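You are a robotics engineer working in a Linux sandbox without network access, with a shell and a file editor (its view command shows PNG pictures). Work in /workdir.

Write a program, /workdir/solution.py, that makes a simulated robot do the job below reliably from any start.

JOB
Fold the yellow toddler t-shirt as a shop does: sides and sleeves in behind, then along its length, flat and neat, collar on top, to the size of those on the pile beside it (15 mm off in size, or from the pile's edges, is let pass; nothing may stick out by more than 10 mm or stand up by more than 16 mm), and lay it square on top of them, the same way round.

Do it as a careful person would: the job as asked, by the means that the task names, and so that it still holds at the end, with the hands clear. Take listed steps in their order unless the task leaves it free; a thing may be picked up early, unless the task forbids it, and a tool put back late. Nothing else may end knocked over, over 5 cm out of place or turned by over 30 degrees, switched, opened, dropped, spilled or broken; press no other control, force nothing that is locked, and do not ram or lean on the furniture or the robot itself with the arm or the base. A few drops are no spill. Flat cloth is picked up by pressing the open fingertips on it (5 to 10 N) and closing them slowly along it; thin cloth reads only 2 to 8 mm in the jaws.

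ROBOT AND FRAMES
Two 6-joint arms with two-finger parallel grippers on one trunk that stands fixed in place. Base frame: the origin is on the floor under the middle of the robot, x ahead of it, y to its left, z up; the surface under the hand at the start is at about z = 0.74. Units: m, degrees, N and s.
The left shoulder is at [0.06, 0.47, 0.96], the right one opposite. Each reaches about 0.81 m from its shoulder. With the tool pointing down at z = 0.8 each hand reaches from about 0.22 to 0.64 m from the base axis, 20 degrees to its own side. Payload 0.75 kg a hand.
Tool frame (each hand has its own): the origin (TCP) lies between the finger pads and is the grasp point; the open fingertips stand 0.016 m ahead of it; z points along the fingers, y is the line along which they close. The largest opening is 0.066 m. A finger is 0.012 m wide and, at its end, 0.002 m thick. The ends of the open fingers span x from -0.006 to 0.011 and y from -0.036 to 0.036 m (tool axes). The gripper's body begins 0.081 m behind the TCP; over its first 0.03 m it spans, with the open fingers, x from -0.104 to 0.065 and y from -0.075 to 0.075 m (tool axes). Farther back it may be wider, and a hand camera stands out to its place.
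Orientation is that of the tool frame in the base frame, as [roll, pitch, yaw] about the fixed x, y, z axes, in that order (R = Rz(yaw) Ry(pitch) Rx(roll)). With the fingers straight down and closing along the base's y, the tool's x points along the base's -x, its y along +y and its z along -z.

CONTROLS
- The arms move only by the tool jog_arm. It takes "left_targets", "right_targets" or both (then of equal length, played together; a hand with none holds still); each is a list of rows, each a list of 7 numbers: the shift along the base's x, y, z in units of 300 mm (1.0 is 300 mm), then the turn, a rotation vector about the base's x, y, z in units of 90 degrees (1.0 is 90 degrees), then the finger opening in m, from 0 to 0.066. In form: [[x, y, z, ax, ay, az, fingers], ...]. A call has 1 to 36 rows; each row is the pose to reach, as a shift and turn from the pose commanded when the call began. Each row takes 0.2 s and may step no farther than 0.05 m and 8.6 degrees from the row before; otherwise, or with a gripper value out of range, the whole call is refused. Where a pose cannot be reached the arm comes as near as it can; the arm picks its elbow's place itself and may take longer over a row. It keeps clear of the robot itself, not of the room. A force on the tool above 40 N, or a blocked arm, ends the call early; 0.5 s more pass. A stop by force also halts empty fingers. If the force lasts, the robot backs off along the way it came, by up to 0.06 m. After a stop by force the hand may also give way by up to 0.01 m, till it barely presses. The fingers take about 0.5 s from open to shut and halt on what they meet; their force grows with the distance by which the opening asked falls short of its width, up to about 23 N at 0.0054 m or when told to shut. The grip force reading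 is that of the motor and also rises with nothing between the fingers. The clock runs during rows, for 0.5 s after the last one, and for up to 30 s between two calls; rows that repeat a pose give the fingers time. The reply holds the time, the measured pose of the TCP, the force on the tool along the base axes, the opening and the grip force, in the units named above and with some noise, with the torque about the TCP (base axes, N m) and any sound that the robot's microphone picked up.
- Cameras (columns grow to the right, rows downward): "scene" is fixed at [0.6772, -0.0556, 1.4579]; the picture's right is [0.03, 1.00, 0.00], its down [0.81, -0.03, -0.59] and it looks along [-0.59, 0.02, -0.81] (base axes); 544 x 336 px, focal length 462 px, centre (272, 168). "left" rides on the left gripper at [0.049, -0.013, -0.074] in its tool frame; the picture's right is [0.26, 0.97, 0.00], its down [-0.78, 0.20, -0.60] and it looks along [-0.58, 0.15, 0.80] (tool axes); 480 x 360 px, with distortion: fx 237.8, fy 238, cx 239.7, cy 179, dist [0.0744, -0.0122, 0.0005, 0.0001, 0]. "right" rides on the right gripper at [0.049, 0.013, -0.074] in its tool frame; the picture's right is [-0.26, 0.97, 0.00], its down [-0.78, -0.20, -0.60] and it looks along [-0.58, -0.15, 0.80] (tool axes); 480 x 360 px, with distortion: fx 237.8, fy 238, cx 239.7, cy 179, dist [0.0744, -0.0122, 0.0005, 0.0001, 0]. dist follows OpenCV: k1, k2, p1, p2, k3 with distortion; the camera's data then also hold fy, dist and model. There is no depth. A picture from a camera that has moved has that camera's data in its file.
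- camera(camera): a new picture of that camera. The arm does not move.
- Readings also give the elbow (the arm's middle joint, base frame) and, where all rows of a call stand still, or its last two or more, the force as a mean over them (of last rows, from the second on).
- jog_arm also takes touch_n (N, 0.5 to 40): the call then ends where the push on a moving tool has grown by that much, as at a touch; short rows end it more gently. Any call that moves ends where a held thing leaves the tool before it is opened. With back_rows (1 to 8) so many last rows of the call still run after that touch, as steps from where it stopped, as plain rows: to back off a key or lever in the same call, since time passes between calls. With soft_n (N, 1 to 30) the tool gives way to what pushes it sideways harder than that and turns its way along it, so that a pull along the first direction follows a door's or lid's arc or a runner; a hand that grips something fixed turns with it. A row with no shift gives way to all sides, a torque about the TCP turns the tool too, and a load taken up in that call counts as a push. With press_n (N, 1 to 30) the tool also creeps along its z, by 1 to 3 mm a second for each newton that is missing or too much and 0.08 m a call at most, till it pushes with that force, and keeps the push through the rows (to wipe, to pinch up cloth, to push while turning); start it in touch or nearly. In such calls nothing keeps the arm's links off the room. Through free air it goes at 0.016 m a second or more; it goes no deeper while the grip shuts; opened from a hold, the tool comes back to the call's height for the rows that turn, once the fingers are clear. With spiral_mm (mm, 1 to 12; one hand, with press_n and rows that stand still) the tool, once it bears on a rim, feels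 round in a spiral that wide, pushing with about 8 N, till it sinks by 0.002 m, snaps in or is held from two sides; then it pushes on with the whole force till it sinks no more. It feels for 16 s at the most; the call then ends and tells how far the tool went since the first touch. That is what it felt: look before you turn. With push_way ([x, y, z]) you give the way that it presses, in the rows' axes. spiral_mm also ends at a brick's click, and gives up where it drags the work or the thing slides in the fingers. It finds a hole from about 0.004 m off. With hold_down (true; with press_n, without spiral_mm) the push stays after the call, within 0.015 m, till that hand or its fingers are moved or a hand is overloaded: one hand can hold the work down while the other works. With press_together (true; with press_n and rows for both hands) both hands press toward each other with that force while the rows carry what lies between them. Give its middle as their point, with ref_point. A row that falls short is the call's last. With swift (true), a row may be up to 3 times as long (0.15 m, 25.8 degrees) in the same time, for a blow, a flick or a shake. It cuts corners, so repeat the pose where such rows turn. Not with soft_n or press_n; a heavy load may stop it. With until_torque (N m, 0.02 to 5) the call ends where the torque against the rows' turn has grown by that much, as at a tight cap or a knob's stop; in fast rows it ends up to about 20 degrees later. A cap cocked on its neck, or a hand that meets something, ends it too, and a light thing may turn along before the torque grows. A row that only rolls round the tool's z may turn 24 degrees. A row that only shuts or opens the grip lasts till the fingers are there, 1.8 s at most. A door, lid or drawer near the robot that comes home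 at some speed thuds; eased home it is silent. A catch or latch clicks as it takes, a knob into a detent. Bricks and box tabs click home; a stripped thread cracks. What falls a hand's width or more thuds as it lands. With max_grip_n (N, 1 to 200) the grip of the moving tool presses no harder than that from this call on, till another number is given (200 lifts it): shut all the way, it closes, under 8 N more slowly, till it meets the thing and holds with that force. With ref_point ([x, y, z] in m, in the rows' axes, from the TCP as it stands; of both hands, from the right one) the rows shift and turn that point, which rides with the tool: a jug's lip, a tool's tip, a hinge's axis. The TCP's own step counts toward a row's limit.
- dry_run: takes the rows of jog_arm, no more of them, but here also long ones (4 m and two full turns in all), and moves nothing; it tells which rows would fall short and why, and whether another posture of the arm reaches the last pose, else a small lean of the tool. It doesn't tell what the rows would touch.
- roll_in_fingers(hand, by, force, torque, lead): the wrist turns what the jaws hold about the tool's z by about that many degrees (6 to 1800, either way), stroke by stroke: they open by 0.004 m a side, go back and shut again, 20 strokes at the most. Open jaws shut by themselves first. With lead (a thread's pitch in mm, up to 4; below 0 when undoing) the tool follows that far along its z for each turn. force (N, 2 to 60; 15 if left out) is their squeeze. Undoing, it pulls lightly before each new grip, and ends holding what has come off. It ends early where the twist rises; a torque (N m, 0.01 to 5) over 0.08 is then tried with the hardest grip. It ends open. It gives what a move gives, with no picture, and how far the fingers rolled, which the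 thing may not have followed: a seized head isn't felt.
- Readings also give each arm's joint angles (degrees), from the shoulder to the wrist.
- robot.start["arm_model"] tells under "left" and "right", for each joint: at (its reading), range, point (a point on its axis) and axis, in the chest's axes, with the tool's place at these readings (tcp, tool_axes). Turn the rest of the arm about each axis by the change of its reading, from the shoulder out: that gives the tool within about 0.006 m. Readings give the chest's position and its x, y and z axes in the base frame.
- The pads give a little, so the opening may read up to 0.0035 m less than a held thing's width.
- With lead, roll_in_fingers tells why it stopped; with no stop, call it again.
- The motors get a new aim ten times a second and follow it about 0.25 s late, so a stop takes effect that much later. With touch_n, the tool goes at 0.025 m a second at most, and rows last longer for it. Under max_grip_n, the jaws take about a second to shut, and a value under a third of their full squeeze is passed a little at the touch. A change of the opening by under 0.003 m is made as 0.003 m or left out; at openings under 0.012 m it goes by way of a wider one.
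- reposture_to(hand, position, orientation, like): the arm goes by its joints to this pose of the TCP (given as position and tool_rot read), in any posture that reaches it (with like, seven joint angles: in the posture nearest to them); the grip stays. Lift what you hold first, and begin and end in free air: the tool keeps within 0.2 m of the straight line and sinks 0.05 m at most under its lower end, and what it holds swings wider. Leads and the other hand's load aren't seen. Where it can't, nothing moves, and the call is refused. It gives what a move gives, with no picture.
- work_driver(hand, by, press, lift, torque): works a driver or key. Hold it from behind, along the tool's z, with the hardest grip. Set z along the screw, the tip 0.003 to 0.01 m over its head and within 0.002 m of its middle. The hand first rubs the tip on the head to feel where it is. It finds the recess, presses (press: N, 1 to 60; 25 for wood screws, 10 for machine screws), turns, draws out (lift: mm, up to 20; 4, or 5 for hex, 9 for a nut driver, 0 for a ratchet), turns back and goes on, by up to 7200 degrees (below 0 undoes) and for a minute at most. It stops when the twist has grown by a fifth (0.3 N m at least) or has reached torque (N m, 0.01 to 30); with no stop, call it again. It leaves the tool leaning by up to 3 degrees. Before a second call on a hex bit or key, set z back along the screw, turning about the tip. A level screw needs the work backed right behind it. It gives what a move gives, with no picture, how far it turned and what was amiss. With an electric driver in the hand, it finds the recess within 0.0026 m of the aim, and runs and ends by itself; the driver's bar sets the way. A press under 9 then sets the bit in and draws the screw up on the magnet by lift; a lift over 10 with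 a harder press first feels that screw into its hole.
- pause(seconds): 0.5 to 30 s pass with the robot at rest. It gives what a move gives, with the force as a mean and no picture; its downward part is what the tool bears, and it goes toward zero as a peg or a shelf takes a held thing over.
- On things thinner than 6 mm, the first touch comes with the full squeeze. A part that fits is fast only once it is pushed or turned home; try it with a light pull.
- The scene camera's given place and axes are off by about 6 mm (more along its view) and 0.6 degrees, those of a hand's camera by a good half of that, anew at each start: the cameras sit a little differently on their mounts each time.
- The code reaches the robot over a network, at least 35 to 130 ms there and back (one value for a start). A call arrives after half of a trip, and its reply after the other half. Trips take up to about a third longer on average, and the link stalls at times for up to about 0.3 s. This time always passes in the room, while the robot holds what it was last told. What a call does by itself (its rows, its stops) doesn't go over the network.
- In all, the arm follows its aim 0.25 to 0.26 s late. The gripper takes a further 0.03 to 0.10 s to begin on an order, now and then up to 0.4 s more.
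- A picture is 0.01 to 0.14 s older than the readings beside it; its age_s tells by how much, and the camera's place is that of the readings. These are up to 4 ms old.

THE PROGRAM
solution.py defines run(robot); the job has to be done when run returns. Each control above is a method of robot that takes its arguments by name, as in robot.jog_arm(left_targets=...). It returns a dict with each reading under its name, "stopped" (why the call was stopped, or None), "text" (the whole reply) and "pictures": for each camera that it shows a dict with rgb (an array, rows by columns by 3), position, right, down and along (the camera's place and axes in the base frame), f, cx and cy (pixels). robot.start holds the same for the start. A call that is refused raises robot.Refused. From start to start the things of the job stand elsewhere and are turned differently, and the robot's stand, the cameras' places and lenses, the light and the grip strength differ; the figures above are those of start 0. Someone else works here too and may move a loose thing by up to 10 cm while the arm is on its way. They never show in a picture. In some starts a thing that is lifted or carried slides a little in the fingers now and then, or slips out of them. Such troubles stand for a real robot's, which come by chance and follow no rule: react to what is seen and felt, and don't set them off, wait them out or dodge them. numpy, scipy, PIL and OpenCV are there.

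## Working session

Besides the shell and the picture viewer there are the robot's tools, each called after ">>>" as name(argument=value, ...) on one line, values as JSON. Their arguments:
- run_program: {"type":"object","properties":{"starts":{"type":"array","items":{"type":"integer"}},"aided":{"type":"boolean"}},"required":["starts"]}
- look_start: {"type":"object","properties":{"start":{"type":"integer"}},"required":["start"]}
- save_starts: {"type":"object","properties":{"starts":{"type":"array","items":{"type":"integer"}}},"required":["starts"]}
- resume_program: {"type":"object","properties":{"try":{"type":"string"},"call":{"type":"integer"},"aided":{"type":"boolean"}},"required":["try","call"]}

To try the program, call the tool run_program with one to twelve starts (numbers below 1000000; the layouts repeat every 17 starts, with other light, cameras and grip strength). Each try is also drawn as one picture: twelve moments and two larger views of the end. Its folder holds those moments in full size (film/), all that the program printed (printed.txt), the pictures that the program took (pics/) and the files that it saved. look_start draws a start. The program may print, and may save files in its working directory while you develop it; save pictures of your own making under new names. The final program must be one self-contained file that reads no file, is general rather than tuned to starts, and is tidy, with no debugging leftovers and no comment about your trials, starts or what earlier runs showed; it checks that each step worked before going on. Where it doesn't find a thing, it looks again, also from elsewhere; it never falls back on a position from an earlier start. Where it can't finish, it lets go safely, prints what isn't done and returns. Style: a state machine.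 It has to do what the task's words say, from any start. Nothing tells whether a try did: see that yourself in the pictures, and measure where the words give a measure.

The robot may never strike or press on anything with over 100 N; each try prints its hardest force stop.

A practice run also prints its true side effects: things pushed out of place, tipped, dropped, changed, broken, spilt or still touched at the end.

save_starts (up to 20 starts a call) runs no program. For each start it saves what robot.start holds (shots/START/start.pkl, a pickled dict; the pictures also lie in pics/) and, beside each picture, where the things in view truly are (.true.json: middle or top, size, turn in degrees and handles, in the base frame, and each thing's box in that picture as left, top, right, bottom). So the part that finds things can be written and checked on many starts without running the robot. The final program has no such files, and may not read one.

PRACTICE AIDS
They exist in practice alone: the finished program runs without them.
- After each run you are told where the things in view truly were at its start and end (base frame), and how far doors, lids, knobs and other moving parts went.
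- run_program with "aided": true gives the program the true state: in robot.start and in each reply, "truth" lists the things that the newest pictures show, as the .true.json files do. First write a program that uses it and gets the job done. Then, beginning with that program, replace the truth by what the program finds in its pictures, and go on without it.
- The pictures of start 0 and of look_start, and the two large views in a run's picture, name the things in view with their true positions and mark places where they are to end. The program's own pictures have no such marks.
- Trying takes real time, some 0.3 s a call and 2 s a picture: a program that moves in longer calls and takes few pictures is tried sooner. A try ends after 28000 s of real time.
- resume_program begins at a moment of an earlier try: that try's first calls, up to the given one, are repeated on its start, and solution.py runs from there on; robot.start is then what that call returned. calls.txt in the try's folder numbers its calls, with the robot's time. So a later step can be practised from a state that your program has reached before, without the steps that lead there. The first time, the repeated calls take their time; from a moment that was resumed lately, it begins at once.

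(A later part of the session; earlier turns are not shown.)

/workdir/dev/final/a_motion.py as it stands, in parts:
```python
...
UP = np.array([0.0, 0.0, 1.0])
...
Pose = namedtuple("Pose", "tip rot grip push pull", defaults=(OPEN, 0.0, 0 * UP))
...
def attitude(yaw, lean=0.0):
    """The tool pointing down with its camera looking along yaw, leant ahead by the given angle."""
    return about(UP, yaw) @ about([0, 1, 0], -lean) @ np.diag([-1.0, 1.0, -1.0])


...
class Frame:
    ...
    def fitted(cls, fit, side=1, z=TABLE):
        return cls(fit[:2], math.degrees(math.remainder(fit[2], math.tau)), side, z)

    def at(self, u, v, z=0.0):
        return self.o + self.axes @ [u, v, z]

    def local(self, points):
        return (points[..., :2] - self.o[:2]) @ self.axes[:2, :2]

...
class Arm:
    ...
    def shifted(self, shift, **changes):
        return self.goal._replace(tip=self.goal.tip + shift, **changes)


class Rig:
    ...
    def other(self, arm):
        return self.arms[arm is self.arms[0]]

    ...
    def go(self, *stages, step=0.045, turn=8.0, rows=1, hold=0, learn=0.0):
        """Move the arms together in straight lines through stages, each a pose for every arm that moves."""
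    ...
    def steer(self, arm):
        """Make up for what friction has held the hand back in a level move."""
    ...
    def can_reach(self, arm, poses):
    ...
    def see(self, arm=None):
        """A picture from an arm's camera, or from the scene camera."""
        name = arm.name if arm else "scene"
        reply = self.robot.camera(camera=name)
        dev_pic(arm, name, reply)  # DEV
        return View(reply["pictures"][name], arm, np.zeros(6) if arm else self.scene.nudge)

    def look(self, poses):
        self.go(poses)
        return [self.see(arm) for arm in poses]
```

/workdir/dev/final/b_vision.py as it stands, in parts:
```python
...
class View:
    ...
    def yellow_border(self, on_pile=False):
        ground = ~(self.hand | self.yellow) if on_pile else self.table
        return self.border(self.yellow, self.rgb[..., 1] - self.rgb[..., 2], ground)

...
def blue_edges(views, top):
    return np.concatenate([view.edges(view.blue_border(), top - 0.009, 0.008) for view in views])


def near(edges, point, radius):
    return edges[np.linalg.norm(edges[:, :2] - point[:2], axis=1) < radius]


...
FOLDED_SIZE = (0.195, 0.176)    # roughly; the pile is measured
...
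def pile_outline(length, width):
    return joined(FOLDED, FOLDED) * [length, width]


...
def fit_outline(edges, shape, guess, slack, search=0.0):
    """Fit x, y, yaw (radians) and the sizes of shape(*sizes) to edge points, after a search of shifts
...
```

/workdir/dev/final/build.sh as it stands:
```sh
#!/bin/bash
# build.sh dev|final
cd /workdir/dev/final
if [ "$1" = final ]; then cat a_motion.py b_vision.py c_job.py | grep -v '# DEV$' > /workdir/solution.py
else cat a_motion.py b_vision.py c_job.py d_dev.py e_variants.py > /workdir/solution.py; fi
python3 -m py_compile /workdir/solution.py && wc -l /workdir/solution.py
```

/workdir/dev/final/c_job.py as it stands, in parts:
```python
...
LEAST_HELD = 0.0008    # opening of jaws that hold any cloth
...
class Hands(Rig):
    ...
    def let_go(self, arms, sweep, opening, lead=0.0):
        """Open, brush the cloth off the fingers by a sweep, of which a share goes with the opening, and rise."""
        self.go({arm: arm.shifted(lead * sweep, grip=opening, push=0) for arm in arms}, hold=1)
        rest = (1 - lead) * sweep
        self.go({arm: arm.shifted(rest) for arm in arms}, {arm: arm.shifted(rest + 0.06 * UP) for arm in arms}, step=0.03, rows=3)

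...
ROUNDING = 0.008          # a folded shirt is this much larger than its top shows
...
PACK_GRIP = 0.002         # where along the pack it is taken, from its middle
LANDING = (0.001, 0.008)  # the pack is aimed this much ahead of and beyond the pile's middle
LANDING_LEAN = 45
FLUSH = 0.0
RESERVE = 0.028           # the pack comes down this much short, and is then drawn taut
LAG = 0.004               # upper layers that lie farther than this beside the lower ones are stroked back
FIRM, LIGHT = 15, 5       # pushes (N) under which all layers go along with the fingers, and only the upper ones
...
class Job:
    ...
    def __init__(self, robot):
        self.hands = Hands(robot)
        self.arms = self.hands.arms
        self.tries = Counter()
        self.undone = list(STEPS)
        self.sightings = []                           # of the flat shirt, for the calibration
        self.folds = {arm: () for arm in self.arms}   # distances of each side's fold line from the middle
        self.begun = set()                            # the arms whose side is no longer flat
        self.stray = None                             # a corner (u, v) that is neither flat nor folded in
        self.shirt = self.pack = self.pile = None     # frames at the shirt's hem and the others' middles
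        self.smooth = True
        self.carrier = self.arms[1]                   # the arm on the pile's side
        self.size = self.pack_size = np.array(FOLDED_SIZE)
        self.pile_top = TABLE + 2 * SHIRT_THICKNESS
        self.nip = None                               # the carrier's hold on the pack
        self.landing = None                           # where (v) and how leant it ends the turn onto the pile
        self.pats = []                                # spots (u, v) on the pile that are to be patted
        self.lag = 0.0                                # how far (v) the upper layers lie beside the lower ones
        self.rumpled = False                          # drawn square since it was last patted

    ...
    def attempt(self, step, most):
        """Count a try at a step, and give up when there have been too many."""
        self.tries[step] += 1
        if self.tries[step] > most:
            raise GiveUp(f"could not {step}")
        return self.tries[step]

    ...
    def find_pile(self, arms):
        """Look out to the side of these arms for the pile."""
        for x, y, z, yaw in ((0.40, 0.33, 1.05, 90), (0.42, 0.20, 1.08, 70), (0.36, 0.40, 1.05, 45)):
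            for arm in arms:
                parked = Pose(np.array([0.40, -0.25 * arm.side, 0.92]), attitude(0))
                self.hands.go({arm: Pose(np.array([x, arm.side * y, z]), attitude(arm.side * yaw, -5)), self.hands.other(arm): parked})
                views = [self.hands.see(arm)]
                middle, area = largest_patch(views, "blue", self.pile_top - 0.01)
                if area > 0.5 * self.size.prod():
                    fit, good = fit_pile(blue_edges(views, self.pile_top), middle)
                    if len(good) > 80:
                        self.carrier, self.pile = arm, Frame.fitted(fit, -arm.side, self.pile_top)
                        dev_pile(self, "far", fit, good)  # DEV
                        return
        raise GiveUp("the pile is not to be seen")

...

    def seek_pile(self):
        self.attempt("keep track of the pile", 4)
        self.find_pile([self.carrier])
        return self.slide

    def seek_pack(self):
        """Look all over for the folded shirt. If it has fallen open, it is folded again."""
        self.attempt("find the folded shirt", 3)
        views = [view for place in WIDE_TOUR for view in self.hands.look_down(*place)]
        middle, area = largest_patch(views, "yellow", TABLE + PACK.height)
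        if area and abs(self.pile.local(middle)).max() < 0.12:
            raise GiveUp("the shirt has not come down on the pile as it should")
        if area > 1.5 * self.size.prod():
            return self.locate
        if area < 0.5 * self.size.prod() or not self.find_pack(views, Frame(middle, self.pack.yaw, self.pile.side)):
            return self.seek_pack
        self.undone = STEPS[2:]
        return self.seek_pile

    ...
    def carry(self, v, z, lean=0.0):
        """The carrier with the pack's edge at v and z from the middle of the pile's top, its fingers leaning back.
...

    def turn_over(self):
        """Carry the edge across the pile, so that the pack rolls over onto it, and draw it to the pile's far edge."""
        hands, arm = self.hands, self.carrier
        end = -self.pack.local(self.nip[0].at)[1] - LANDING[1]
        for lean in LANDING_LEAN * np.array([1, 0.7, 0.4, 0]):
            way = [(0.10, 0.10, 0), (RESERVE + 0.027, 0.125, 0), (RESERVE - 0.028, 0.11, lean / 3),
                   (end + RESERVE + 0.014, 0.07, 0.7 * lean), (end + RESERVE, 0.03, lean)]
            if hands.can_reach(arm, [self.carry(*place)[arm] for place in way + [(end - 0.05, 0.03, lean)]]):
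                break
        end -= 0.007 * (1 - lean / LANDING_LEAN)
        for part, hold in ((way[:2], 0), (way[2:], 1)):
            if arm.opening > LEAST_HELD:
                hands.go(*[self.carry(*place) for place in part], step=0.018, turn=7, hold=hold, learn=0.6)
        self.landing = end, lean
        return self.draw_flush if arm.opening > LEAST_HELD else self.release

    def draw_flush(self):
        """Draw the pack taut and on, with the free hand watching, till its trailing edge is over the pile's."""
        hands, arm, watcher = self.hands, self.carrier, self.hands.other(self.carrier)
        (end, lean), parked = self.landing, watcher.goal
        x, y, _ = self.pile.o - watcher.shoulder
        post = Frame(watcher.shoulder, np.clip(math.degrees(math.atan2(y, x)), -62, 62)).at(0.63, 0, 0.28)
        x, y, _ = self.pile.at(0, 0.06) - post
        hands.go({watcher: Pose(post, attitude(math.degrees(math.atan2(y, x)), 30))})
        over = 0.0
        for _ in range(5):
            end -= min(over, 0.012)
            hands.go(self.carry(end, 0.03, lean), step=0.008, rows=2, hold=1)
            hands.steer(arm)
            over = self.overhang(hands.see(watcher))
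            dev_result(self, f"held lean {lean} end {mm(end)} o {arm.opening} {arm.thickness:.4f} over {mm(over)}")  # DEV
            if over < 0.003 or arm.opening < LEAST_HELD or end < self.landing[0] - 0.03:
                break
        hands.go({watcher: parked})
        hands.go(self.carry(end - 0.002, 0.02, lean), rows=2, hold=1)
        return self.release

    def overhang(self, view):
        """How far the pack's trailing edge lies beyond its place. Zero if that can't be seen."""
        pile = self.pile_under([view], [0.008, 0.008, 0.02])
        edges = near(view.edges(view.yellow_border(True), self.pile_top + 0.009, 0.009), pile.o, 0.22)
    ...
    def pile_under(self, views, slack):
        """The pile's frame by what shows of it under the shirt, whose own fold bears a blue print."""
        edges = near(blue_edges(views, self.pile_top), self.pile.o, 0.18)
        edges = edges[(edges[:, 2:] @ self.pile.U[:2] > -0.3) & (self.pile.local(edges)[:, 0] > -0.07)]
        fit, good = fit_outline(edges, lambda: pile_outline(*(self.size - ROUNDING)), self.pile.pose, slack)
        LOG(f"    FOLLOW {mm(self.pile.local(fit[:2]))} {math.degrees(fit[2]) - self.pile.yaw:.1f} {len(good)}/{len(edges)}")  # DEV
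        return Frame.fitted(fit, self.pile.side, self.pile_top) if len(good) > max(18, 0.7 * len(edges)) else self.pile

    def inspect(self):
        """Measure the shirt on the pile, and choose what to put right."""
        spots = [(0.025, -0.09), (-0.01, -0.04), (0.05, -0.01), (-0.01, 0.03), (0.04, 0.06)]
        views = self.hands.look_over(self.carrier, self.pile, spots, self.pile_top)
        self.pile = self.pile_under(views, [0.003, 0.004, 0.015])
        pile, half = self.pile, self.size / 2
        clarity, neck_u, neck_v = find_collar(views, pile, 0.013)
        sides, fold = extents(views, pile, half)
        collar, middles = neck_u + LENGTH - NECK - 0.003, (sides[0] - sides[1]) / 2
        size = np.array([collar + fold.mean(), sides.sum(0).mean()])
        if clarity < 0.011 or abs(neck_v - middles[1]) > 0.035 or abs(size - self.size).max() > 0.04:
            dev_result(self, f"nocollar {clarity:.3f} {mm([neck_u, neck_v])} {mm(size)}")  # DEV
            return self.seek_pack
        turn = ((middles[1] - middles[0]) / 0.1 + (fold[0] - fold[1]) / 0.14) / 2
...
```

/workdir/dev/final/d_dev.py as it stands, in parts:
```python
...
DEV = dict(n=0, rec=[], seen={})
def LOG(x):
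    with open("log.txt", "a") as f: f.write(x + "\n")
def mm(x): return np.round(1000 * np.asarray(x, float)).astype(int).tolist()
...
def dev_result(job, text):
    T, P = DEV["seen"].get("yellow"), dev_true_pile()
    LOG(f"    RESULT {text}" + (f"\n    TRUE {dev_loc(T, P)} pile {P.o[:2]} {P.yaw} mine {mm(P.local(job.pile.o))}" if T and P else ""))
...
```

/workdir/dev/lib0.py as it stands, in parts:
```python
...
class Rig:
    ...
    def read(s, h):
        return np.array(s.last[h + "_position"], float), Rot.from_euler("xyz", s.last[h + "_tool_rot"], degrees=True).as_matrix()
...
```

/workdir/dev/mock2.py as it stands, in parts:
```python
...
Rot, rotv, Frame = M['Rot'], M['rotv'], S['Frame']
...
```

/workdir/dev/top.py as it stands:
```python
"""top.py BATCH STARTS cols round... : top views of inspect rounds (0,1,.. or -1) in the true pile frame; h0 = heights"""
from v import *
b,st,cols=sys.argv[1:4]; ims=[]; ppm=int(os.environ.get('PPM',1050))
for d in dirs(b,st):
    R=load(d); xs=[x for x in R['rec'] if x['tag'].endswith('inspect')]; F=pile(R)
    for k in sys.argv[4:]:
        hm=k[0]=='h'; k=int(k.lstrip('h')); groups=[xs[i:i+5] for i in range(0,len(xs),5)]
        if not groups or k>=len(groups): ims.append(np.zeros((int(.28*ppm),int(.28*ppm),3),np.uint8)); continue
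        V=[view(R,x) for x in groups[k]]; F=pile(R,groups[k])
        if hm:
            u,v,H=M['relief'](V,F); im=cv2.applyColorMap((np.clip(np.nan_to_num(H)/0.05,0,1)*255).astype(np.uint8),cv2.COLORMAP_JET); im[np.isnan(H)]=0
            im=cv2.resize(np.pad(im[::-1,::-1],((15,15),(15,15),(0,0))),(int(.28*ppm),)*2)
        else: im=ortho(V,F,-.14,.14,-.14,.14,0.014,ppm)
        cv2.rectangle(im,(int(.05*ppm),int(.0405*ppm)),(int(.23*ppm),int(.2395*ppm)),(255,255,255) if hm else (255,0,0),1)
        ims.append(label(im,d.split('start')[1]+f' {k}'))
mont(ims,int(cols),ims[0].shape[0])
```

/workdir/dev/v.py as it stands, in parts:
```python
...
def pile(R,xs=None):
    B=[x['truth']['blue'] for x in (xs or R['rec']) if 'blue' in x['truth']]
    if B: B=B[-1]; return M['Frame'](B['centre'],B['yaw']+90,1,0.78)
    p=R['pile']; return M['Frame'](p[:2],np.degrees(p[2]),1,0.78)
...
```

```bash
cd /workdir/dev/final; python3 - <<'E'
s=open('c_job.py').read()
old=s[s.index("    def turn_over(self):"):s.index("    def inspect(self):")]
new='''    def turn_over(self):
        """Carry the edge across the pile, so that the pack rolls over onto it and comes down a little short."""
        hands, arm = self.hands, self.carrier
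        end = -self.pack.local(self.nip[0].at)[1] - LANDING[1]
        for lean in LANDING_LEAN * np.array([1, 0.7, 0.4, 0]):
            way = [(0.10, 0.10, 0), (0.055, 0.125, 0), (0.0, 0.11, lean / 3),
                   (end + RESERVE + 0.014, 0.07, 0.7 * lean), (end + RESERVE, 0.03, lean)]
            away = [(end - 0.07, 0.03, lean), (end - 0.07, 0.09, lean)]
            if hands.can_reach(arm, [self.carry(*place)[arm] for place in way + away]):
                break
        for part, hold in ((way[:2], 0), (way[2:], 1)):
            hands.go(*[self.carry(*place) for place in part], step=0.018, turn=7, hold=hold, learn=0.6)
            if arm.opening < LEAST_HELD:
                return self.release
        self.landing = end - 0.007 * (1 - lean / LANDING_LEAN), lean
        return self.draw_flush

    def draw_flush(self):
        """Draw the pack taut and on, with the free hand watching, till its trailing edge is over the pile's."""
        hands, arm, watcher = self.hands, self.carrier, self.hands.other(self.carrier)
        (planned, lean), parked = self.landing, watcher.goal
        end, over = planned + 0.012, 0.0
        hands.go({watcher: self.watch_post(watcher)})
        for _ in range(6):
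            end -= min(0.8 * over, 0.012)
            hands.go(self.carry(end, 0.03, lean), step=0.008, rows=2, hold=1)
            hands.steer(arm)
            view = hands.see(watcher)
            edge = self.near_side(view.edges(view.yellow_border(True), self.pile_top + 0.009, 0.009))
            over = edge - self.brink - FLUSH if edge else end - planned
            dev_result(self, f"held lean {lean} end {mm(end)} o {arm.opening} {arm.thickness:.4f} edge {mm(edge or 0)} brink {mm(self.brink)} over {mm(over)}")  # DEV
            if over < 0.003 or arm.opening < LEAST_HELD or end < planned - 0.025:
                break
        hands.go({watcher: parked})
        hands.go(self.carry(end - 0.002, 0.02, lean), rows=2, hold=1)
        return self.release

    def release(self):
        self.hands.let_go([self.carrier], -0.05 * self.pile.V + 0.008 * UP, 0.02, lead=0.08)
        return self.inspect

    # ------------------------------------------------------------ neatening

    def follow_pile(self, views):
        """Place the pile by what shows of it under the shirt, whose own fold bears a blue print."""
        edges = near(blue_edges(views, self.pile_top), self.pile.o, 0.18)
        edges = edges[(edges[:, 2:] @ self.pile.U[:2] > -0.3) & (self.pile.local(edges)[:, 0] > -0.07)]
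        fit, good = fit_outline(edges, lambda: pile_outline(*(self.size - ROUNDING)), self.pile.pose, [0.003, 0.004, 0.015])
        LOG(f"    FOLLOW {mm(self.pile.local(fit[:2]))} {math.degrees(fit[2]) - self.pile.yaw:.1f} {len(good)}/{len(edges)}")  # DEV
        if len(good) > max(18, 0.7 * len(edges)):
            self.pile = Frame.fitted(fit, self.pile.side, self.pile_top)

'''
s=s.replace(old,new)
s=s.replace("        self.pile = self.pile_under(views, [0.003, 0.004, 0.015])\n","        self.follow_pile(views)\n")
s=s.replace("FLUSH = 0.0\n","")
s=s.replace("LANDING = (0.001, 0.008) ","LANDING = (0.001, 0.014) ")
s=s.replace("RESERVE = 0.028           # the pack comes down this much short, and is then drawn taut\n",
"RESERVE = 0.034           # the pack comes down this much short, and is then drawn taut\nFLUSH = 0.013             # seen aslant, an edge that is flush with the pile's seems to be this far beyond it\n")
old=s[s.index("    def seek_pile(self):"):s.index("    def seek_pack(self):")]
new='''    def watch_post(self, arm):
        """Where the free hand has the near side of the pile in view."""
        def heading(a, b):
            return math.degrees(math.atan2(b[1] - a[1], b[0] - a[0]))

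        post = Frame(arm.shoulder, np.clip(heading(arm.shoulder, self.pile.o), -62, 62)).at(0.63, 0, 0.28)
        return Pose(post, attitude(heading(post, self.pile.at(0, 0.06)), 30))

    def near_side(self, edges):
        """How far (v) from the pile's middle these edges run along its near side, or None."""
        u, v = self.pile.local(edges).T
        side = v[(edges[:, 2:] @ self.pile.V[:2] > 0.7) & (abs(u) < 0.075) & (abs(v - 0.12) < 0.08)]
        LOG(f"    SIDE {len(side)} {mm(np.quantile(side, [.1, .3, .5, .7, .9])) if len(side) else 0}")  # DEV
        return np.median(side) if len(side) > 10 else None

    def seek_pile(self):
        """Find the pile again, and note where the free hand sees its near side while that is bare."""
        self.attempt("keep track of the pile", 4)
        self.find_pile([self.carrier])
        watcher = self.hands.other(self.carrier)
        parked = watcher.goal
        self.hands.go({watcher: self.watch_post(watcher), self.carrier: self.carrier.shifted(0.06 * self.carrier.goal.tip * [0, 2, 0])})
        self.brink = self.near_side(blue_edges([self.hands.see(watcher)], self.pile_top)) or self.brink
        self.hands.go({watcher: parked})
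        return self.slide

'''
new=new.replace("self.hands.go({watcher: self.watch_post(watcher), self.carrier: self.carrier.shifted(0.06 * self.carrier.goal.tip * [0, 2, 0])})","self.hands.go({watcher: self.watch_post(watcher)})")
s=s.replace(old,new)
s=s.replace("((0.40, 0.33, 1.05, 90), (0.42, 0.20, 1.08, 70), (0.36, 0.40, 1.05, 45))","((0.40, 0.33, 1.05, 90), (0.42, 0.32, 1.12, 65), (0.36, 0.40, 1.05, 45))")
s=s.replace("        self.landing = None  ","        self.brink = FOLDED_SIZE[1] / 2 - 0.006       # where (v) the free hand sees the pile's near side\n        self.landing = None  ")
open('c_job.py','w').write(s)
a=open('a_motion.py').read()
a=a.replace("""        self.go(poses)
        return [self.see(arm) for arm in poses]""","""        if not self.go(poses):
            self.go(poses)
        return [self.see(arm) for arm in poses]""")
open('a_motion.py','w').write(a)
E
./build.sh dev; cd ..; for n in 8 11 6 3 7 2; do python3 mock2.py $n 2>&1 | tail -2; grep -E -A2 "^\[.* seek_pile\]|SIDE" /tmp/mock/start$n/log.txt | grep -E "SIDE|l tip" | cut -c1-200; done
```

```text
1519 /workdir/solution.py
The shirt lies folded on the pile.
done, sim time 294.8 unused []
    l tip=[0.3547, -0.0899, 1.0212] err=[-0.7, -4.0, 1.2] rerr=[1.3, -2.0, 0.7] F=[0.4, -0.1, -0.1] o=0.066 g=0.0 q=[57, 42, 35, 17, 77, -41]
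    SIDE 39 [76, 76, 77, 78, 79]
    l tip=[0.3995, 0.2508, 0.9253] err=[-0.5, 0.8, 5.3] rerr=[1.5, -0.5, 1.0] F=[0.4, -0.1, -0.1] o=0.066 g=0.0 q=[34, 12, 97, -2, 71, 35]
    SIDE 0 0
    SIDE 0 0
The shirt lies folded on the pile.
done, sim time 222.2 unused []
    l tip=[0.3563, -0.0924, 1.0231] err=[0.6, -6.1, 3.1] rerr=[1.8, -3.1, 1.0] F=[-0.4, 0.1, 0.5] o=0.066 g=0.1 q=[63, 38, 41, -2, 70, -4]
    SIDE 19 [75, 76, 77, 78, 79]
    l tip=[0.4007, 0.2493, 0.9292] err=[0.7, -0.7, 9.2] rerr=[1.7, -1.4, 1.4] F=[-0.4, 0.1, 0.5] o=0.066 g=0.1 q=[34, 12, 97, -2, 71, 36]
    SIDE 0 0
    SIDE 0 0
The shirt lies folded on the pile.
done, sim time 217.2 unused []
    l tip=[0.3615, -0.0881, 1.0216] err=[-0.3, -5.1, 1.6] rerr=[2.2, -1.8, 0.6] F=[0.7, -0.1, -0.3] o=0.066 g=0.1 q=[64, 40, 39, -9, 73, 12]
    SIDE 27 [77, 79, 79, 80, 80]
    l tip=[0.3994, 0.25, 0.9277] err=[-0.6, -0.0, 7.7] rerr=[1.5, -0.6, 1.1] F=[0.7, -0.1, -0.3] o=0.066 g=0.1 q=[34, 12, 97, -2, 72, 35]
    SIDE 0 0
    SIDE 0 0
The shirt lies folded on the pile.
done, sim time 216.8 unused []
    l tip=[0.3549, -0.0916, 1.0214] err=[-0.9, -5.3, 1.4] rerr=[1.6, -2.0, 0.5] F=[-0.2, 0.7, -0.1] o=0.066 g=0.2 q=[63, 38, 42, -3, 70, 0]
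    SIDE 40 [77, 78, 78, 79, 80]
    l tip=[0.3994, 0.25, 0.9276] err=[-0.6, 0.0, 7.6] rerr=[1.3, -0.9, 1.1] F=[-0.2, 0.7, -0.1] o=0.066 g=0.2 q=[34, 12, 97, -2, 71, 35]
    SIDE 0 0
    SIDE 0 0
The shirt lies folded on the pile.
done, sim time 219.2 unused []
    l tip=[0.3569, -0.0902, 1.0227] err=[1.0, -3.9, 2.7] rerr=[1.6, -2.2, 1.2] F=[0.2, -0.5, -0.2] o=0.066 g=0.2 q=[56, 44, 32, 18, 79, -43]
    SIDE 44 [77, 78, 79, 79, 81]
    l tip=[0.4007, 0.25, 0.9267] err=[0.7, -0.0, 6.7] rerr=[1.5, -0.5, 1.0] F=[0.2, -0.5, -0.2] o=0.066 g=0.2 q=[34, 12, 96, -2, 71, 35]
    SIDE 0 0
    SIDE 0 0
The shirt lies folded on the pile.
done, sim time 221.6 unused []
    l tip=[0.3564, -0.0925, 1.023] err=[0.5, -6.1, 3.0] rerr=[1.8, -2.8, 0.7] F=[1.0, 0.4, -1.0] o=0.066 g=0.0 q=[60, 41, 37, 7, 74, -21]
    SIDE 28 [74, 75, 76, 77, 78]
    l tip=[0.401, 0.2499, 0.9291] err=[1.0, -0.1, 9.1] rerr=[1.7, -1.0, 1.1] F=[1.0, 0.4, -1.0] o=0.066 g=0.0 q=[34, 12, 96, -2, 72, 36]
    SIDE 0 0
    SIDE 0 0
```

>>> run_program(starts=[2454,2473,2490,2508,2527,2547,2566,2570,2588,2608,2633,2637], aided=true)

```text
start 2454: the program ran to its end; ended at 241 s after 181 calls; force stops 0; side effects: none; picture: runs/024_start2454/film.png
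truly, at the start (base frame, m): yellow toddler t-shirt middle [0.458, 0.035, 0.742], its own corners (two of the hem, then the upper outer ends) [[0.218, -0.048, 0.742], [0.308, 0.239, 0.743], [0.624, 0.224, 0.743], [0.487, -0.215, 0.743]], the middle of its top edge [0.631, -0.019, 0.742], 100% lying open; folded blue t-shirt middle [0.516, -0.366, 0.77], turned -107.0 degrees; folded green t-shirt middle [0.516, -0.375, 0.75], turned -110.0 degrees
truly, at the end (base frame, m): yellow toddler t-shirt middle [0.501, -0.361, 0.791], its own corners (two of the hem, then the upper outer ends) [[0.601, -0.317, 0.786], [0.574, -0.403, 0.795], [0.533, -0.326, 0.789], [0.512, -0.418, 0.79]], the middle of its top edge [0.6, -0.384, 0.784], 29% lying open; folded blue t-shirt middle [0.516, -0.366, 0.77], turned -107.0 degrees; folded green t-shirt middle [0.516, -0.375, 0.75], turned -110.0 degrees
Not done: the shirt sticks out over the pile.

start 2473: the program ran to its end; ended at 255 s after 188 calls; force stops 0; side effects: none; picture: runs/024_start2473/film.png
truly, at the start (base frame, m): yellow toddler t-shirt middle [0.421, 0.048, 0.742], its own corners (two of the hem, then the upper outer ends) [[0.266, -0.153, 0.742], [0.182, 0.136, 0.743], [0.453, 0.298, 0.743], [0.582, -0.145, 0.743]], the middle of its top edge [0.594, 0.099, 0.742], 100% lying open; folded blue t-shirt middle [0.298, -0.39, 0.77], turned -118.0 degrees; folded green t-shirt middle [0.295, -0.398, 0.75], turned -121.0 degrees
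truly, at the end (base frame, m): yellow toddler t-shirt middle [0.295, -0.38, 0.791], its own corners (two of the hem, then the upper outer ends) [[0.399, -0.384, 0.79], [0.357, -0.433, 0.79], [0.337, -0.349, 0.793], [0.297, -0.435, 0.791]], the middle of its top edge [0.382, -0.428, 0.784], 28% lying open; folded blue t-shirt middle [0.298, -0.391, 0.77], turned -118.0 degrees; folded green t-shirt middle [0.295, -0.398, 0.75], turned -121.0 degrees
The shirt lies folded on the pile.

start 2490: the program ran to its end; ended at 273 s after 206 calls; force stops 0; side effects: none; picture: runs/024_start2490/film.png
truly, at the start (base frame, m): yellow toddler t-shirt middle [0.421, 0.048, 0.742], its own corners (two of the hem, then the upper outer ends) [[0.266, -0.153, 0.742], [0.182, 0.136, 0.743], [0.453, 0.298, 0.743], [0.582, -0.145, 0.743]], the middle of its top edge [0.594, 0.099, 0.742], 100% lying open; folded blue t-shirt middle [0.298, -0.39, 0.77], turned -118.0 degrees; folded green t-shirt middle [0.295, -0.398, 0.75], turned -121.0 degrees
truly, at the end (base frame, m): yellow toddler t-shirt middle [0.297, -0.383, 0.791], its own corners (two of the hem, then the upper outer ends) [[0.405, -0.387, 0.789], [0.358, -0.446, 0.794], [0.341, -0.354, 0.794], [0.3, -0.435, 0.792]], the middle of its top edge [0.38, -0.434, 0.788], 28% lying open; folded blue t-shirt middle [0.298, -0.39, 0.77], turned -118.0 degrees; folded green t-shirt middle [0.295, -0.398, 0.75], turned -121.0 degrees
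The shirt lies folded on the pile.

start 2508: the program ran to its end; ended at 237 s after 169 calls; force stops 0; side effects: none; picture: runs/024_start2508/film.png
truly, at the start (base frame, m): yellow toddler t-shirt middle [0.445, 0.024, 0.742], its own corners (two of the hem, then the upper outer ends) [[0.23, -0.113, 0.742], [0.251, 0.188, 0.742], [0.561, 0.246, 0.743], [0.53, -0.213, 0.743]], the middle of its top edge [0.624, 0.011, 0.742], 100% lying open; folded blue t-shirt middle [0.484, -0.399, 0.77], turned -100.0 degrees; folded green t-shirt middle [0.488, -0.406, 0.75], turned -102.0 degrees
truly, at the end (base frame, m): yellow toddler t-shirt middle [0.471, -0.399, 0.791], its own corners (two of the hem, then the upper outer ends) [[0.562, -0.353, 0.79], [0.549, -0.428, 0.791], [0.509, -0.371, 0.791], [0.501, -0.437, 0.79]], the middle of its top edge [0.57, -0.409, 0.782], 29% lying open; folded blue t-shirt middle [0.484, -0.399, 0.77], turned -100.0 degrees; folded green t-shirt middle [0.488, -0.406, 0.75], turned -102.0 degrees
The shirt lies folded on the pile.

start 2527: the program ran to its end; ended at 232 s after 170 calls; force stops 0; side effects: none; picture: runs/024_start2527/film.png
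truly, at the start (base frame, m): yellow toddler t-shirt middle [0.486, -0.068, 0.742], its own corners (two of the hem, then the upper outer ends) [[0.288, -0.227, 0.742], [0.274, 0.074, 0.743], [0.577, 0.167, 0.743], [0.597, -0.293, 0.743]], the middle of its top edge [0.666, -0.06, 0.742], 100% lying open; folded blue t-shirt middle [0.48, -0.498, 0.77], turned -118.0 degrees; folded green t-shirt middle [0.478, -0.506, 0.75], turned -120.0 degrees
truly, at the end (base frame, m): yellow toddler t-shirt middle [0.469, -0.495, 0.791], its own corners (two of the hem, then the upper outer ends) [[0.562, -0.522, 0.79], [0.532, -0.564, 0.792], [0.51, -0.46, 0.794], [0.464, -0.541, 0.79]], the middle of its top edge [0.551, -0.548, 0.792], 28% lying open; folded blue t-shirt middle [0.481, -0.498, 0.77], turned -118.0 degrees; folded green t-shirt middle [0.478, -0.506, 0.75], turned -120.0 degrees
The shirt lies folded on the pile.

start 2547: the program ran to its end; ended at 277 s after 202 calls; force stops 0; side effects: none; picture: runs/024_start2547/film.png
truly, at the start (base frame, m): yellow toddler t-shirt middle [0.496, 0.034, 0.742], its own corners (two of the hem, then the upper outer ends) [[0.255, -0.047, 0.742], [0.348, 0.24, 0.742], [0.664, 0.222, 0.743], [0.522, -0.217, 0.743]], the middle of its top edge [0.668, -0.022, 0.742], 100% lying open
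truly, at the end (base frame, m): yellow toddler t-shirt middle [0.504, -0.354, 0.79], its own corners (two of the hem, then the upper outer ends) [[0.601, -0.298, 0.79], [0.589, -0.381, 0.791], [0.525, -0.311, 0.792], [0.527, -0.397, 0.79]], the middle of its top edge [0.603, -0.351, 0.788], 29% lying open; folded blue t-shirt middle [0.518, -0.358, 0.77], turned -91.0 degrees; folded green t-shirt middle [0.524, -0.364, 0.75], turned -93.0 degrees
The shirt lies folded on the pile.

start 2566: the program ran to its end; ended at 313 s after 237 calls; force stops 0; side effects: none; picture: runs/024_start2566/film.png
truly, at the start (base frame, m): yellow toddler t-shirt middle [0.472, -0.039, 0.742], its own corners (two of the hem, then the upper outer ends) [[0.272, -0.196, 0.742], [0.262, 0.104, 0.743], [0.565, 0.195, 0.743], [0.581, -0.265, 0.743]], the middle of its top edge [0.652, -0.033, 0.742], 100% lying open; folded blue t-shirt middle [0.413, -0.443, 0.77], turned -100.0 degrees; folded green t-shirt middle [0.416, -0.451, 0.75], turned -103.0 degrees
truly, at the end (base frame, m): yellow toddler t-shirt middle [0.407, -0.448, 0.79], its own corners (two of the hem, then the upper outer ends) [[0.507, -0.404, 0.79], [0.48, -0.498, 0.793], [0.442, -0.426, 0.79], [0.428, -0.479, 0.786]], the middle of its top edge [0.505, -0.461, 0.784], 31% lying open; folded blue t-shirt middle [0.419, -0.452, 0.77], turned -97.0 degrees; folded green t-shirt middle [0.419, -0.451, 0.75], turned -102.0 degrees
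Not done: the shirt sticks out over the pile.

start 2570: the program ran to its end; ended at 273 s after 208 calls; force stops 0; side effects: none; picture: runs/024_start2570/film.png
truly, at the start (base frame, m): yellow toddler t-shirt middle [0.436, 0.039, 0.742], its own corners (two of the hem, then the upper outer ends) [[0.209, -0.076, 0.742], [0.258, 0.221, 0.742], [0.573, 0.25, 0.743], [0.498, -0.204, 0.743]], the middle of its top edge [0.613, 0.01, 0.742], 100% lying open; folded blue t-shirt middle [0.5, -0.384, 0.77], turned -70.0 degrees; folded green t-shirt middle [0.508, -0.385, 0.75], turned -73.0 degrees
truly, at the end (base frame, m): yellow toddler t-shirt middle [0.489, -0.388, 0.792], its own corners (two of the hem, then the upper outer ends) [[0.559, -0.328, 0.79], [0.565, -0.374, 0.788], [0.492, -0.331, 0.794], [0.525, -0.422, 0.789]], the middle of its top edge [0.582, -0.347, 0.782], 27% lying open; folded blue t-shirt middle [0.501, -0.384, 0.77], turned -70.0 degrees; folded green t-shirt middle [0.508, -0.385, 0.75], turned -73.0 degrees
The shirt lies folded on the pile.

start 2588: the program ran to its end; ended at 266 s after 196 calls; force stops 0; side effects: none; picture: runs/024_start2588/film.png
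truly, at the start (base frame, m): yellow toddler t-shirt middle [0.423, -0.011, 0.742], its own corners (two of the hem, then the upper outer ends) [[0.243, -0.191, 0.742], [0.198, 0.107, 0.742], [0.488, 0.231, 0.743], [0.557, -0.224, 0.743]], the middle of its top edge [0.601, 0.016, 0.742], 100% lying open; folded blue t-shirt middle [0.375, -0.401, 0.77], turned -79.0 degrees; folded green t-shirt middle [0.382, -0.403, 0.75], turned -82.0 degrees
truly, at the end (base frame, m): yellow toddler t-shirt middle [0.36, -0.402, 0.791], its own corners (two of the hem, then the upper outer ends) [[0.442, -0.344, 0.789], [0.43, -0.407, 0.789], [0.385, -0.347, 0.794], [0.395, -0.41, 0.785]], the middle of its top edge [0.457, -0.391, 0.786], 28% lying open; folded blue t-shirt middle [0.375, -0.402, 0.77], turned -79.0 degrees; folded green t-shirt middle [0.382, -0.403, 0.75], turned -82.0 degrees
The shirt lies folded on the pile.

start 2608: the program ran to its end; ended at 251 s after 189 calls; force stops 0; side effects: none; picture: runs/024_start2608/film.png
truly, at the start (base frame, m): yellow toddler t-shirt middle [0.411, 0.018, 0.742], its own corners (two of the hem, then the upper outer ends) [[0.202, -0.127, 0.742], [0.21, 0.174, 0.742], [0.518, 0.245, 0.743], [0.506, -0.215, 0.743]], the middle of its top edge [0.591, 0.013, 0.742], 100% lying open; folded blue t-shirt middle [0.337, -0.364, 0.77], turned -73.0 degrees; folded green t-shirt middle [0.345, -0.364, 0.75], turned -75.0 degrees
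truly, at the end (base frame, m): yellow toddler t-shirt middle [0.325, -0.366, 0.791], its own corners (two of the hem, then the upper outer ends) [[0.402, -0.299, 0.79], [0.405, -0.356, 0.791], [0.346, -0.312, 0.794], [0.362, -0.41, 0.791]], the middle of its top edge [0.421, -0.341, 0.785], 28% lying open; folded blue t-shirt middle [0.337, -0.364, 0.77], turned -73.0 degrees; folded green t-shirt middle [0.345, -0.364, 0.75], turned -75.0 degrees
The shirt lies folded on the pile.

start 2633: the program ran to its end; ended at 251 s after 178 calls; force stops 0; side effects: none; picture: runs/024_start2633/film.png
truly, at the start (base frame, m): yellow toddler t-shirt middle [0.412, -0.064, 0.742], its own corners (two of the hem, then the upper outer ends) [[0.208, -0.216, 0.742], [0.206, 0.086, 0.742], [0.512, 0.167, 0.743], [0.513, -0.29, 0.742]], the middle of its top edge [0.592, -0.063, 0.742], 100% lying open; folded blue t-shirt middle [0.518, -0.367, 0.772], turned -71.0 degrees; folded green t-shirt middle [0.525, -0.366, 0.751], turned -74.0 degrees
truly, at the end (base frame, m): yellow toddler t-shirt middle [0.493, -0.332, 0.791], its own corners (two of the hem, then the upper outer ends) [[0.582, -0.297, 0.791], [0.589, -0.352, 0.795], [0.515, -0.277, 0.794], [0.507, -0.378, 0.791]], the middle of its top edge [0.59, -0.324, 0.788], 28% lying open; folded blue t-shirt middle [0.509, -0.331, 0.77], turned -84.0 degrees; folded green t-shirt middle [0.526, -0.372, 0.75], turned -79.0 degrees
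The shirt lies folded on the pile.

start 2637: the program ran to its end; ended at 248 s after 190 calls; force stops 0; side effects: none; picture: runs/024_start2637/film.png
truly, at the start (base frame, m): yellow toddler t-shirt middle [0.39, -0.081, 0.742], its own corners (two of the hem, then the upper outer ends) [[0.179, -0.224, 0.742], [0.191, 0.077, 0.742], [0.5, 0.145, 0.743], [0.482, -0.315, 0.743]], the middle of its top edge [0.57, -0.088, 0.742], 100% lying open; folded blue t-shirt middle [0.399, -0.503, 0.77], turned -109.0 degrees; folded green t-shirt middle [0.399, -0.512, 0.75], turned -112.0 degrees
truly, at the end (base frame, m): yellow toddler t-shirt middle [0.383, -0.5, 0.774], its own corners (two of the hem, then the upper outer ends) [[0.486, -0.483, 0.791], [0.461, -0.554, 0.791], [0.408, -0.464, 0.787], [0.393, -0.542, 0.79]], the middle of its top edge [0.46, -0.525, 0.786], 27% lying open
Giving up: the shirt has not come down on the pile as it should
Not done: the shirt's size is off; the shirt is not square on the pile.
```

```bash
cd /workdir/dev; cat > flush.py <<'E'
import glob,re,sys,numpy as np
for b in sys.argv[1:]:
  for d in sorted(glob.glob(f'/workdir/runs/{b}_*')):
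    t=open(d+'/log.txt').read(); n=int(d.split('start')[1])
    H=re.findall(r'SIDE (\d+) (\[.*?\]|0)\n +RESULT held lean (\S+) end (\S+) o (\S+) \S+ edge (\S+) brink (\S+) over (\S+)\n +TRUE top (\d+) c (\[.*?\]) box (\[\[.*?\]\]).*mine (\[.*?\])',t)
    print('#',n,'L',n%17,'lean',H[0][2][:4],'o',H[0][4],'brink',H[0][6],'mine',H[0][11],re.findall(r'SIDE (.*)',t)[0])
    for h in H: box=np.array(eval(h[10])); print('     end',h[3],'edge',h[5],h[1],h[0],'over',h[7],'| c',eval(h[9])[1],'left',np.sort(box[:,1])[-2:])
    L=re.findall(r'RESULT seen neck (\[.*?\]) \S+ sides (\[\[.*?\]\]) fold (\[.*?\]) shift (\[.*?\]) turn (\S+) bump (\d+)(?: lag (\S+))?.*\n +TRUE top (\d+) c (\[.*?\]) box (\[\[.*?\]\]) neck (\[.*?\])',t)
    st=''.join({'pat':'p','square':'Q','smooth_top':'s'}.get(s,'') for s in re.findall(r'== (\w+)',t[t.index('== turn_over'):]))
    for x in L[:2]+L[-1:]:
        box=np.array(eval(x[9])); print(f"   sh {x[3]:9} t {x[4]:>5} lag {x[6]:>3} {x[1]} | c {eval(x[8])[:2]} u {box[:,0].min()} {box[:,0].max()} v {box[:,1].max()} {box[:,1].min()} nk {eval(x[10])[:2]} top {x[7]}", st if x is L[-1] else '')
E
python3 flush.py 024; python3 top.py 024 all 4 -1
```

```text
# 2454 L 6 lean 45.0 o 0.0061 brink 78 mine [-1, 2] 27 [76, 77, 78, 82, 85]
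     end -52 edge 102 [94, 98, 102, 106, 110] 28 over 11 | c 16 left [82 99]
     end -62 edge 95 [84, 91, 95, 101, 107] 28 over 4 | c 7 left [73 91]
     end -65 edge 92 [80, 87, 92, 99, 103] 27 over 1 | c 4 left [70 88]
   sh [-6, 4]   t   3.5 lag   6 [[87, 98], [90, 81]] | c [-20, 1] u -112 76 v 88 -83 nk [79, 11] top 54 
   sh [-8, 5]   t   3.8 lag   3 [[88, 101], [87, 81]] | c [-22, 1] u -113 66 v 99 -86 nk [78, 10] top 30 
   sh [-2, 5]   t   3.1 lag   0 [[88, 100], [86, 83]] | c [-16, 0] u -104 71 v 94 -86 nk [86, 7] top 29 pQp
# 2473 L 8 lean 31.4 o 0.0043 brink 84 mine [-3, 2] 38 [80, 83, 84, 87, 89]
     end -55 edge 108 [94, 102, 108, 111, 113] 43 over 11 | c 22 left [ 94 108]
     end -64 edge 98 [90, 94, 98, 100, 102] 41 over 1 | c 12 left [ 83 101]
   sh [8, 9]    t   4.6 lag   3 [[92, 97], [81, 74]] | c [-5, 9] u -96 87 v 96 -74 nk [94, 14] top 46 
   sh [3, 12]   t   4.4 lag   1 [[96, 100], [76, 72]] | c [-8, 11] u -99 81 v 98 -73 nk [90, 14] top 30 
   sh [3, 9]    t   3.2 lag  -3 [[94, 98], [78, 77]] | c [-8, 8] u -96 82 v 97 -79 nk [92, 7] top 29 pQp
# 2490 L 8 lean 31.4 o 0.0066 brink 83 mine [-3, 0] 30 [80, 82, 83, 85, 87]
     end -56 edge 88 [86, 87, 88, 90, 95] 40 over -8 | c 23 left [ 96 108]
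   sh [10, 10]  t  -3.2 lag  20 [[100, 73], [66, 67]] | c [-5, 19] u -92 89 v 104 -64 nk [93, 21] top 47 
   sh [7, 12]   t  -0.3 lag  13 [[98, 80], [65, 66]] | c [-6, 18] u -94 84 v 104 -66 nk [92, 18] top 32 
   sh [7, 7]    t   1.0 lag  -6 [[91, 93], [75, 82]] | c [-4, 6] u -92 89 v 94 -83 nk [93, 0] top 31 pssQp
# 2508 L 9 lean 45.0 o 0.007 brink 83 mine [7, 3] 28 [79, 81, 83, 85, 87]
     end -54 edge 119 [104, 106, 119, 121, 126] 32 over 23 | c 25 left [ 92 117]
     end -66 edge 102 [88, 96, 102, 105, 110] 32 over 7 | c 13 left [ 85 109]
     end -71 edge 95 [85, 91, 95, 99, 104] 33 over 0 | c 8 left [ 80 103]
   sh [1, 4]    t   4.8 lag   8 [[88, 105], [92, 87]] | c [-10, 4] u -98 83 v 102 -83 nk [90, 16] top 50 
   sh [0, 3]    t   4.5 lag   7 [[88, 102], [91, 88]] | c [-13, 3] u -102 80 v 108 -85 nk [87, 14] top 29 
   sh [0, -2]   t   3.6 lag   4 [[84, 95], [94, 93]] | c [-13, -2] u -101 80 v 98 -89 nk [86, 5] top 28 ps
# 2527 L 11 lean 45.0 o 0.0073 brink 86 mine [1, -4] 20 [83, 85, 86, 89, 92]
     end -52 edge 83 [79, 81, 83, 84, 86] 18 over -16 | c 4 left [77 80]
   sh [6, -3]   t  -1.8 lag   1 [[86, 82], [88, 91]] | c [-8, -1] u -89 90 v 80 -85 nk [89, -10] top 48 
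   sh [1, -4]   t  -2.6 lag  -4 [[84, 83], [89, 93]] | c [-12, -3] u -97 82 v 78 -89 nk [85, -11] top 29 p
   sh [1, -4]   t  -2.6 lag  -4 [[84, 83], [89, 93]] | c [-12, -3] u -97 82 v 78 -89 nk [85, -11] top 29 p
# 2547 L 14 lean 45.0 o 0.0068 brink 84 mine [2, -2] 30 [81, 82, 84, 88, 90]
     end -52 edge 99 [90, 94, 99, 102, 103] 31 over 2 | c 13 left [ 84 100]
   sh [-1, 7]   t  -0.0 lag  10 [[93, 96], [83, 80]] | c [-13, 9] u -96 76 v 98 -79 nk [86, 14] top 50 
   sh [-4, 7]   t   0.1 lag   4 [[94, 97], [82, 80]] | c [-17, 8] u -102 78 v 93 -79 nk [81, 10] top 29 
   sh [-2, 4]   t   1.0 lag   2 [[92, 96], [86, 84]] | c [-14, 4] u -100 78 v 93 -80 nk [85, 8] top 30 psQp
# 2566 L 16 lean 45.0 o 0.0063 brink 75 mine [-5, 11] 31 [72, 73, 75, 80, 83]
     end -56 edge 119 [112, 116, 119, 122, 126] 36 over 32 | c 30 left [114 119]
     end -68 edge 104 [84, 91, 104, 106, 109] 37 over 16 | c 20 left [107 113]
     end -80 edge 84 [73, 82, 84, 87, 90] 34 over -3 | c 12 left [ 95 106]
   sh [-4, -3]  t   6.3 lag  10 [[89, 100], [103, 97]] | c [-17, 10] u -108 73 v 104 -78 nk [82, 18] top 45 
   sh [-16, 8]  t   4.7 lag  10 [[100, 110], [92, 86]] | c [-30, 11] u -120 61 v 114 -73 nk [69, 22] top 32 
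   sh [1, 0]    t   0.3 lag   2 [[98, 98], [95, 101]] | c [-12, 3] u -99 80 v 97 -93 nk [86, 2] top 30 psQppQp
# 2570 L 3 lean 45.0 o 0.0053 brink 81 mine [-1, -3] 36 [78, 80, 81, 86, 88]
     end -50 edge 81 [69, 74, 81, 89, 97] 43 over -14 | c 8 left [68 98]
   sh [-2, 9]   t   7.8 lag  15 [[86, 99], [78, 73]] | c [-15, 6] u -108 80 v 98 -69 nk [82, 22] top 80 
   sh [-6, 6]   t   5.8 lag  16 [[82, 98], [82, 76]] | c [-18, 2] u -112 81 v 100 -86 nk [81, 25] top 33 
   sh [1, 2]    t  -0.2 lag   7 [[83, 89], [80, 82]] | c [-13, 0] u -97 85 v 84 -78 nk [89, 7] top 30 pssQp
# 2588 L 4 lean 45.0 o 0.0042 brink 87 mine [8, 3] 42 [82, 84, 87, 90, 92]
     end -49 edge 121 [103, 112, 121, 129, 134] 48 over 21 | c 25 left [101 115]
     end -61 edge 103 [86, 94, 103, 111, 118] 44 over 3 | c 13 left [ 87 105]
   sh [-1, 12]  t   2.9 lag  -1 [[95, 108], [77, 76]] | c [-11, 12] u -98 79 v 107 -69 nk [85, 13] top 55 
   sh [-4, 13]  t   4.4 lag  -1 [[95, 109], [77, 76]] | c [-18, 10] u -106 72 v 105 -72 nk [78, 12] top 31 
   sh [-1, 4]   t   2.7 lag -10 [[87, 99], [82, 89]] | c [-15, 3] u -103 74 v 99 -87 nk [83, -5] top 29 pQQp
# 2608 L 7 lean 45.0 o 0.0042 brink 83 mine [0, -3] 44 [78, 80, 83, 86, 88]
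     end -52 edge 95 [94, 94, 95, 97, 98] 47 over -1 | c 14 left [91 95]
   sh [7, 10]   t  -1.8 lag   7 [[93, 93], [69, 77]] | c [-6, 12] u -92 90 v 94 -73 nk [95, 13] top 47 
   sh [1, 9]    t  -0.9 lag   3 [[93, 94], [71, 79]] | c [-10, 11] u -97 80 v 94 -75 nk [90, 10] top 31 
   sh [-1, 0]   t  -1.0 lag  -1 [[84, 86], [81, 90]] | c [-12, 2] u -97 79 v 86 -89 nk [87, -3] top 29 pQp
# 2633 L 15 lean 45.0 o 0.0064 brink 83 mine [-1, -2] 34 [79, 80, 83, 86, 88]
     end -51 edge 85 [76, 80, 85, 88, 89] 33 over -12 | c 6 left [68 81]
   sh [9, -6]   t  -5.1 lag   8 [[82, 73], [84, 95]] | c [-8, 1] u -87 96 v 80 -96 nk [89, -6] top 51 
   sh [4, -7]   t  -4.6 lag  -2 [[81, 73], [86, 96]] | c [-11, -3] u -101 82 v 84 -92 nk [88, -9] top 28 
   sh [-2, -3]  t  -1.9 lag   0 [[83, 80], [85, 90]] | c [-16, 1] u -102 80 v 84 -85 nk [81, -2] top 28 pQp
# 2637 L 2 lean 45.0 o 0.0068 brink 81 mine [6, 4] 27 [77, 79, 81, 85, 89]
     end -54 edge 0 [64, 65, 65, 67, 78] 10 over 12 | c 14 left [ 84 100]
     end -63 edge 0 [52, 53, 53, 53, 62] 10 over 2 | c 4 left [73 91]
   sh [3, -3]   t   3.3 lag  11 [[83, 90], [95, 88]] | c [-9, 0] u -99 81 v 87 -85 nk [89, 8] top 52 
   sh [-9, 0]   t   1.8 lag   4 [[81, 93], [87, 85]] | c [-77, -6] u -155 18 v 83 -93 nk [12, -2] top 33 
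   sh [-9, 0]   t   1.7 lag   2 [[81, 92], [88, 86]] | c [-78, -7] u -156 18 v 83 -94 nk [12, -5] top 32 psQ
```

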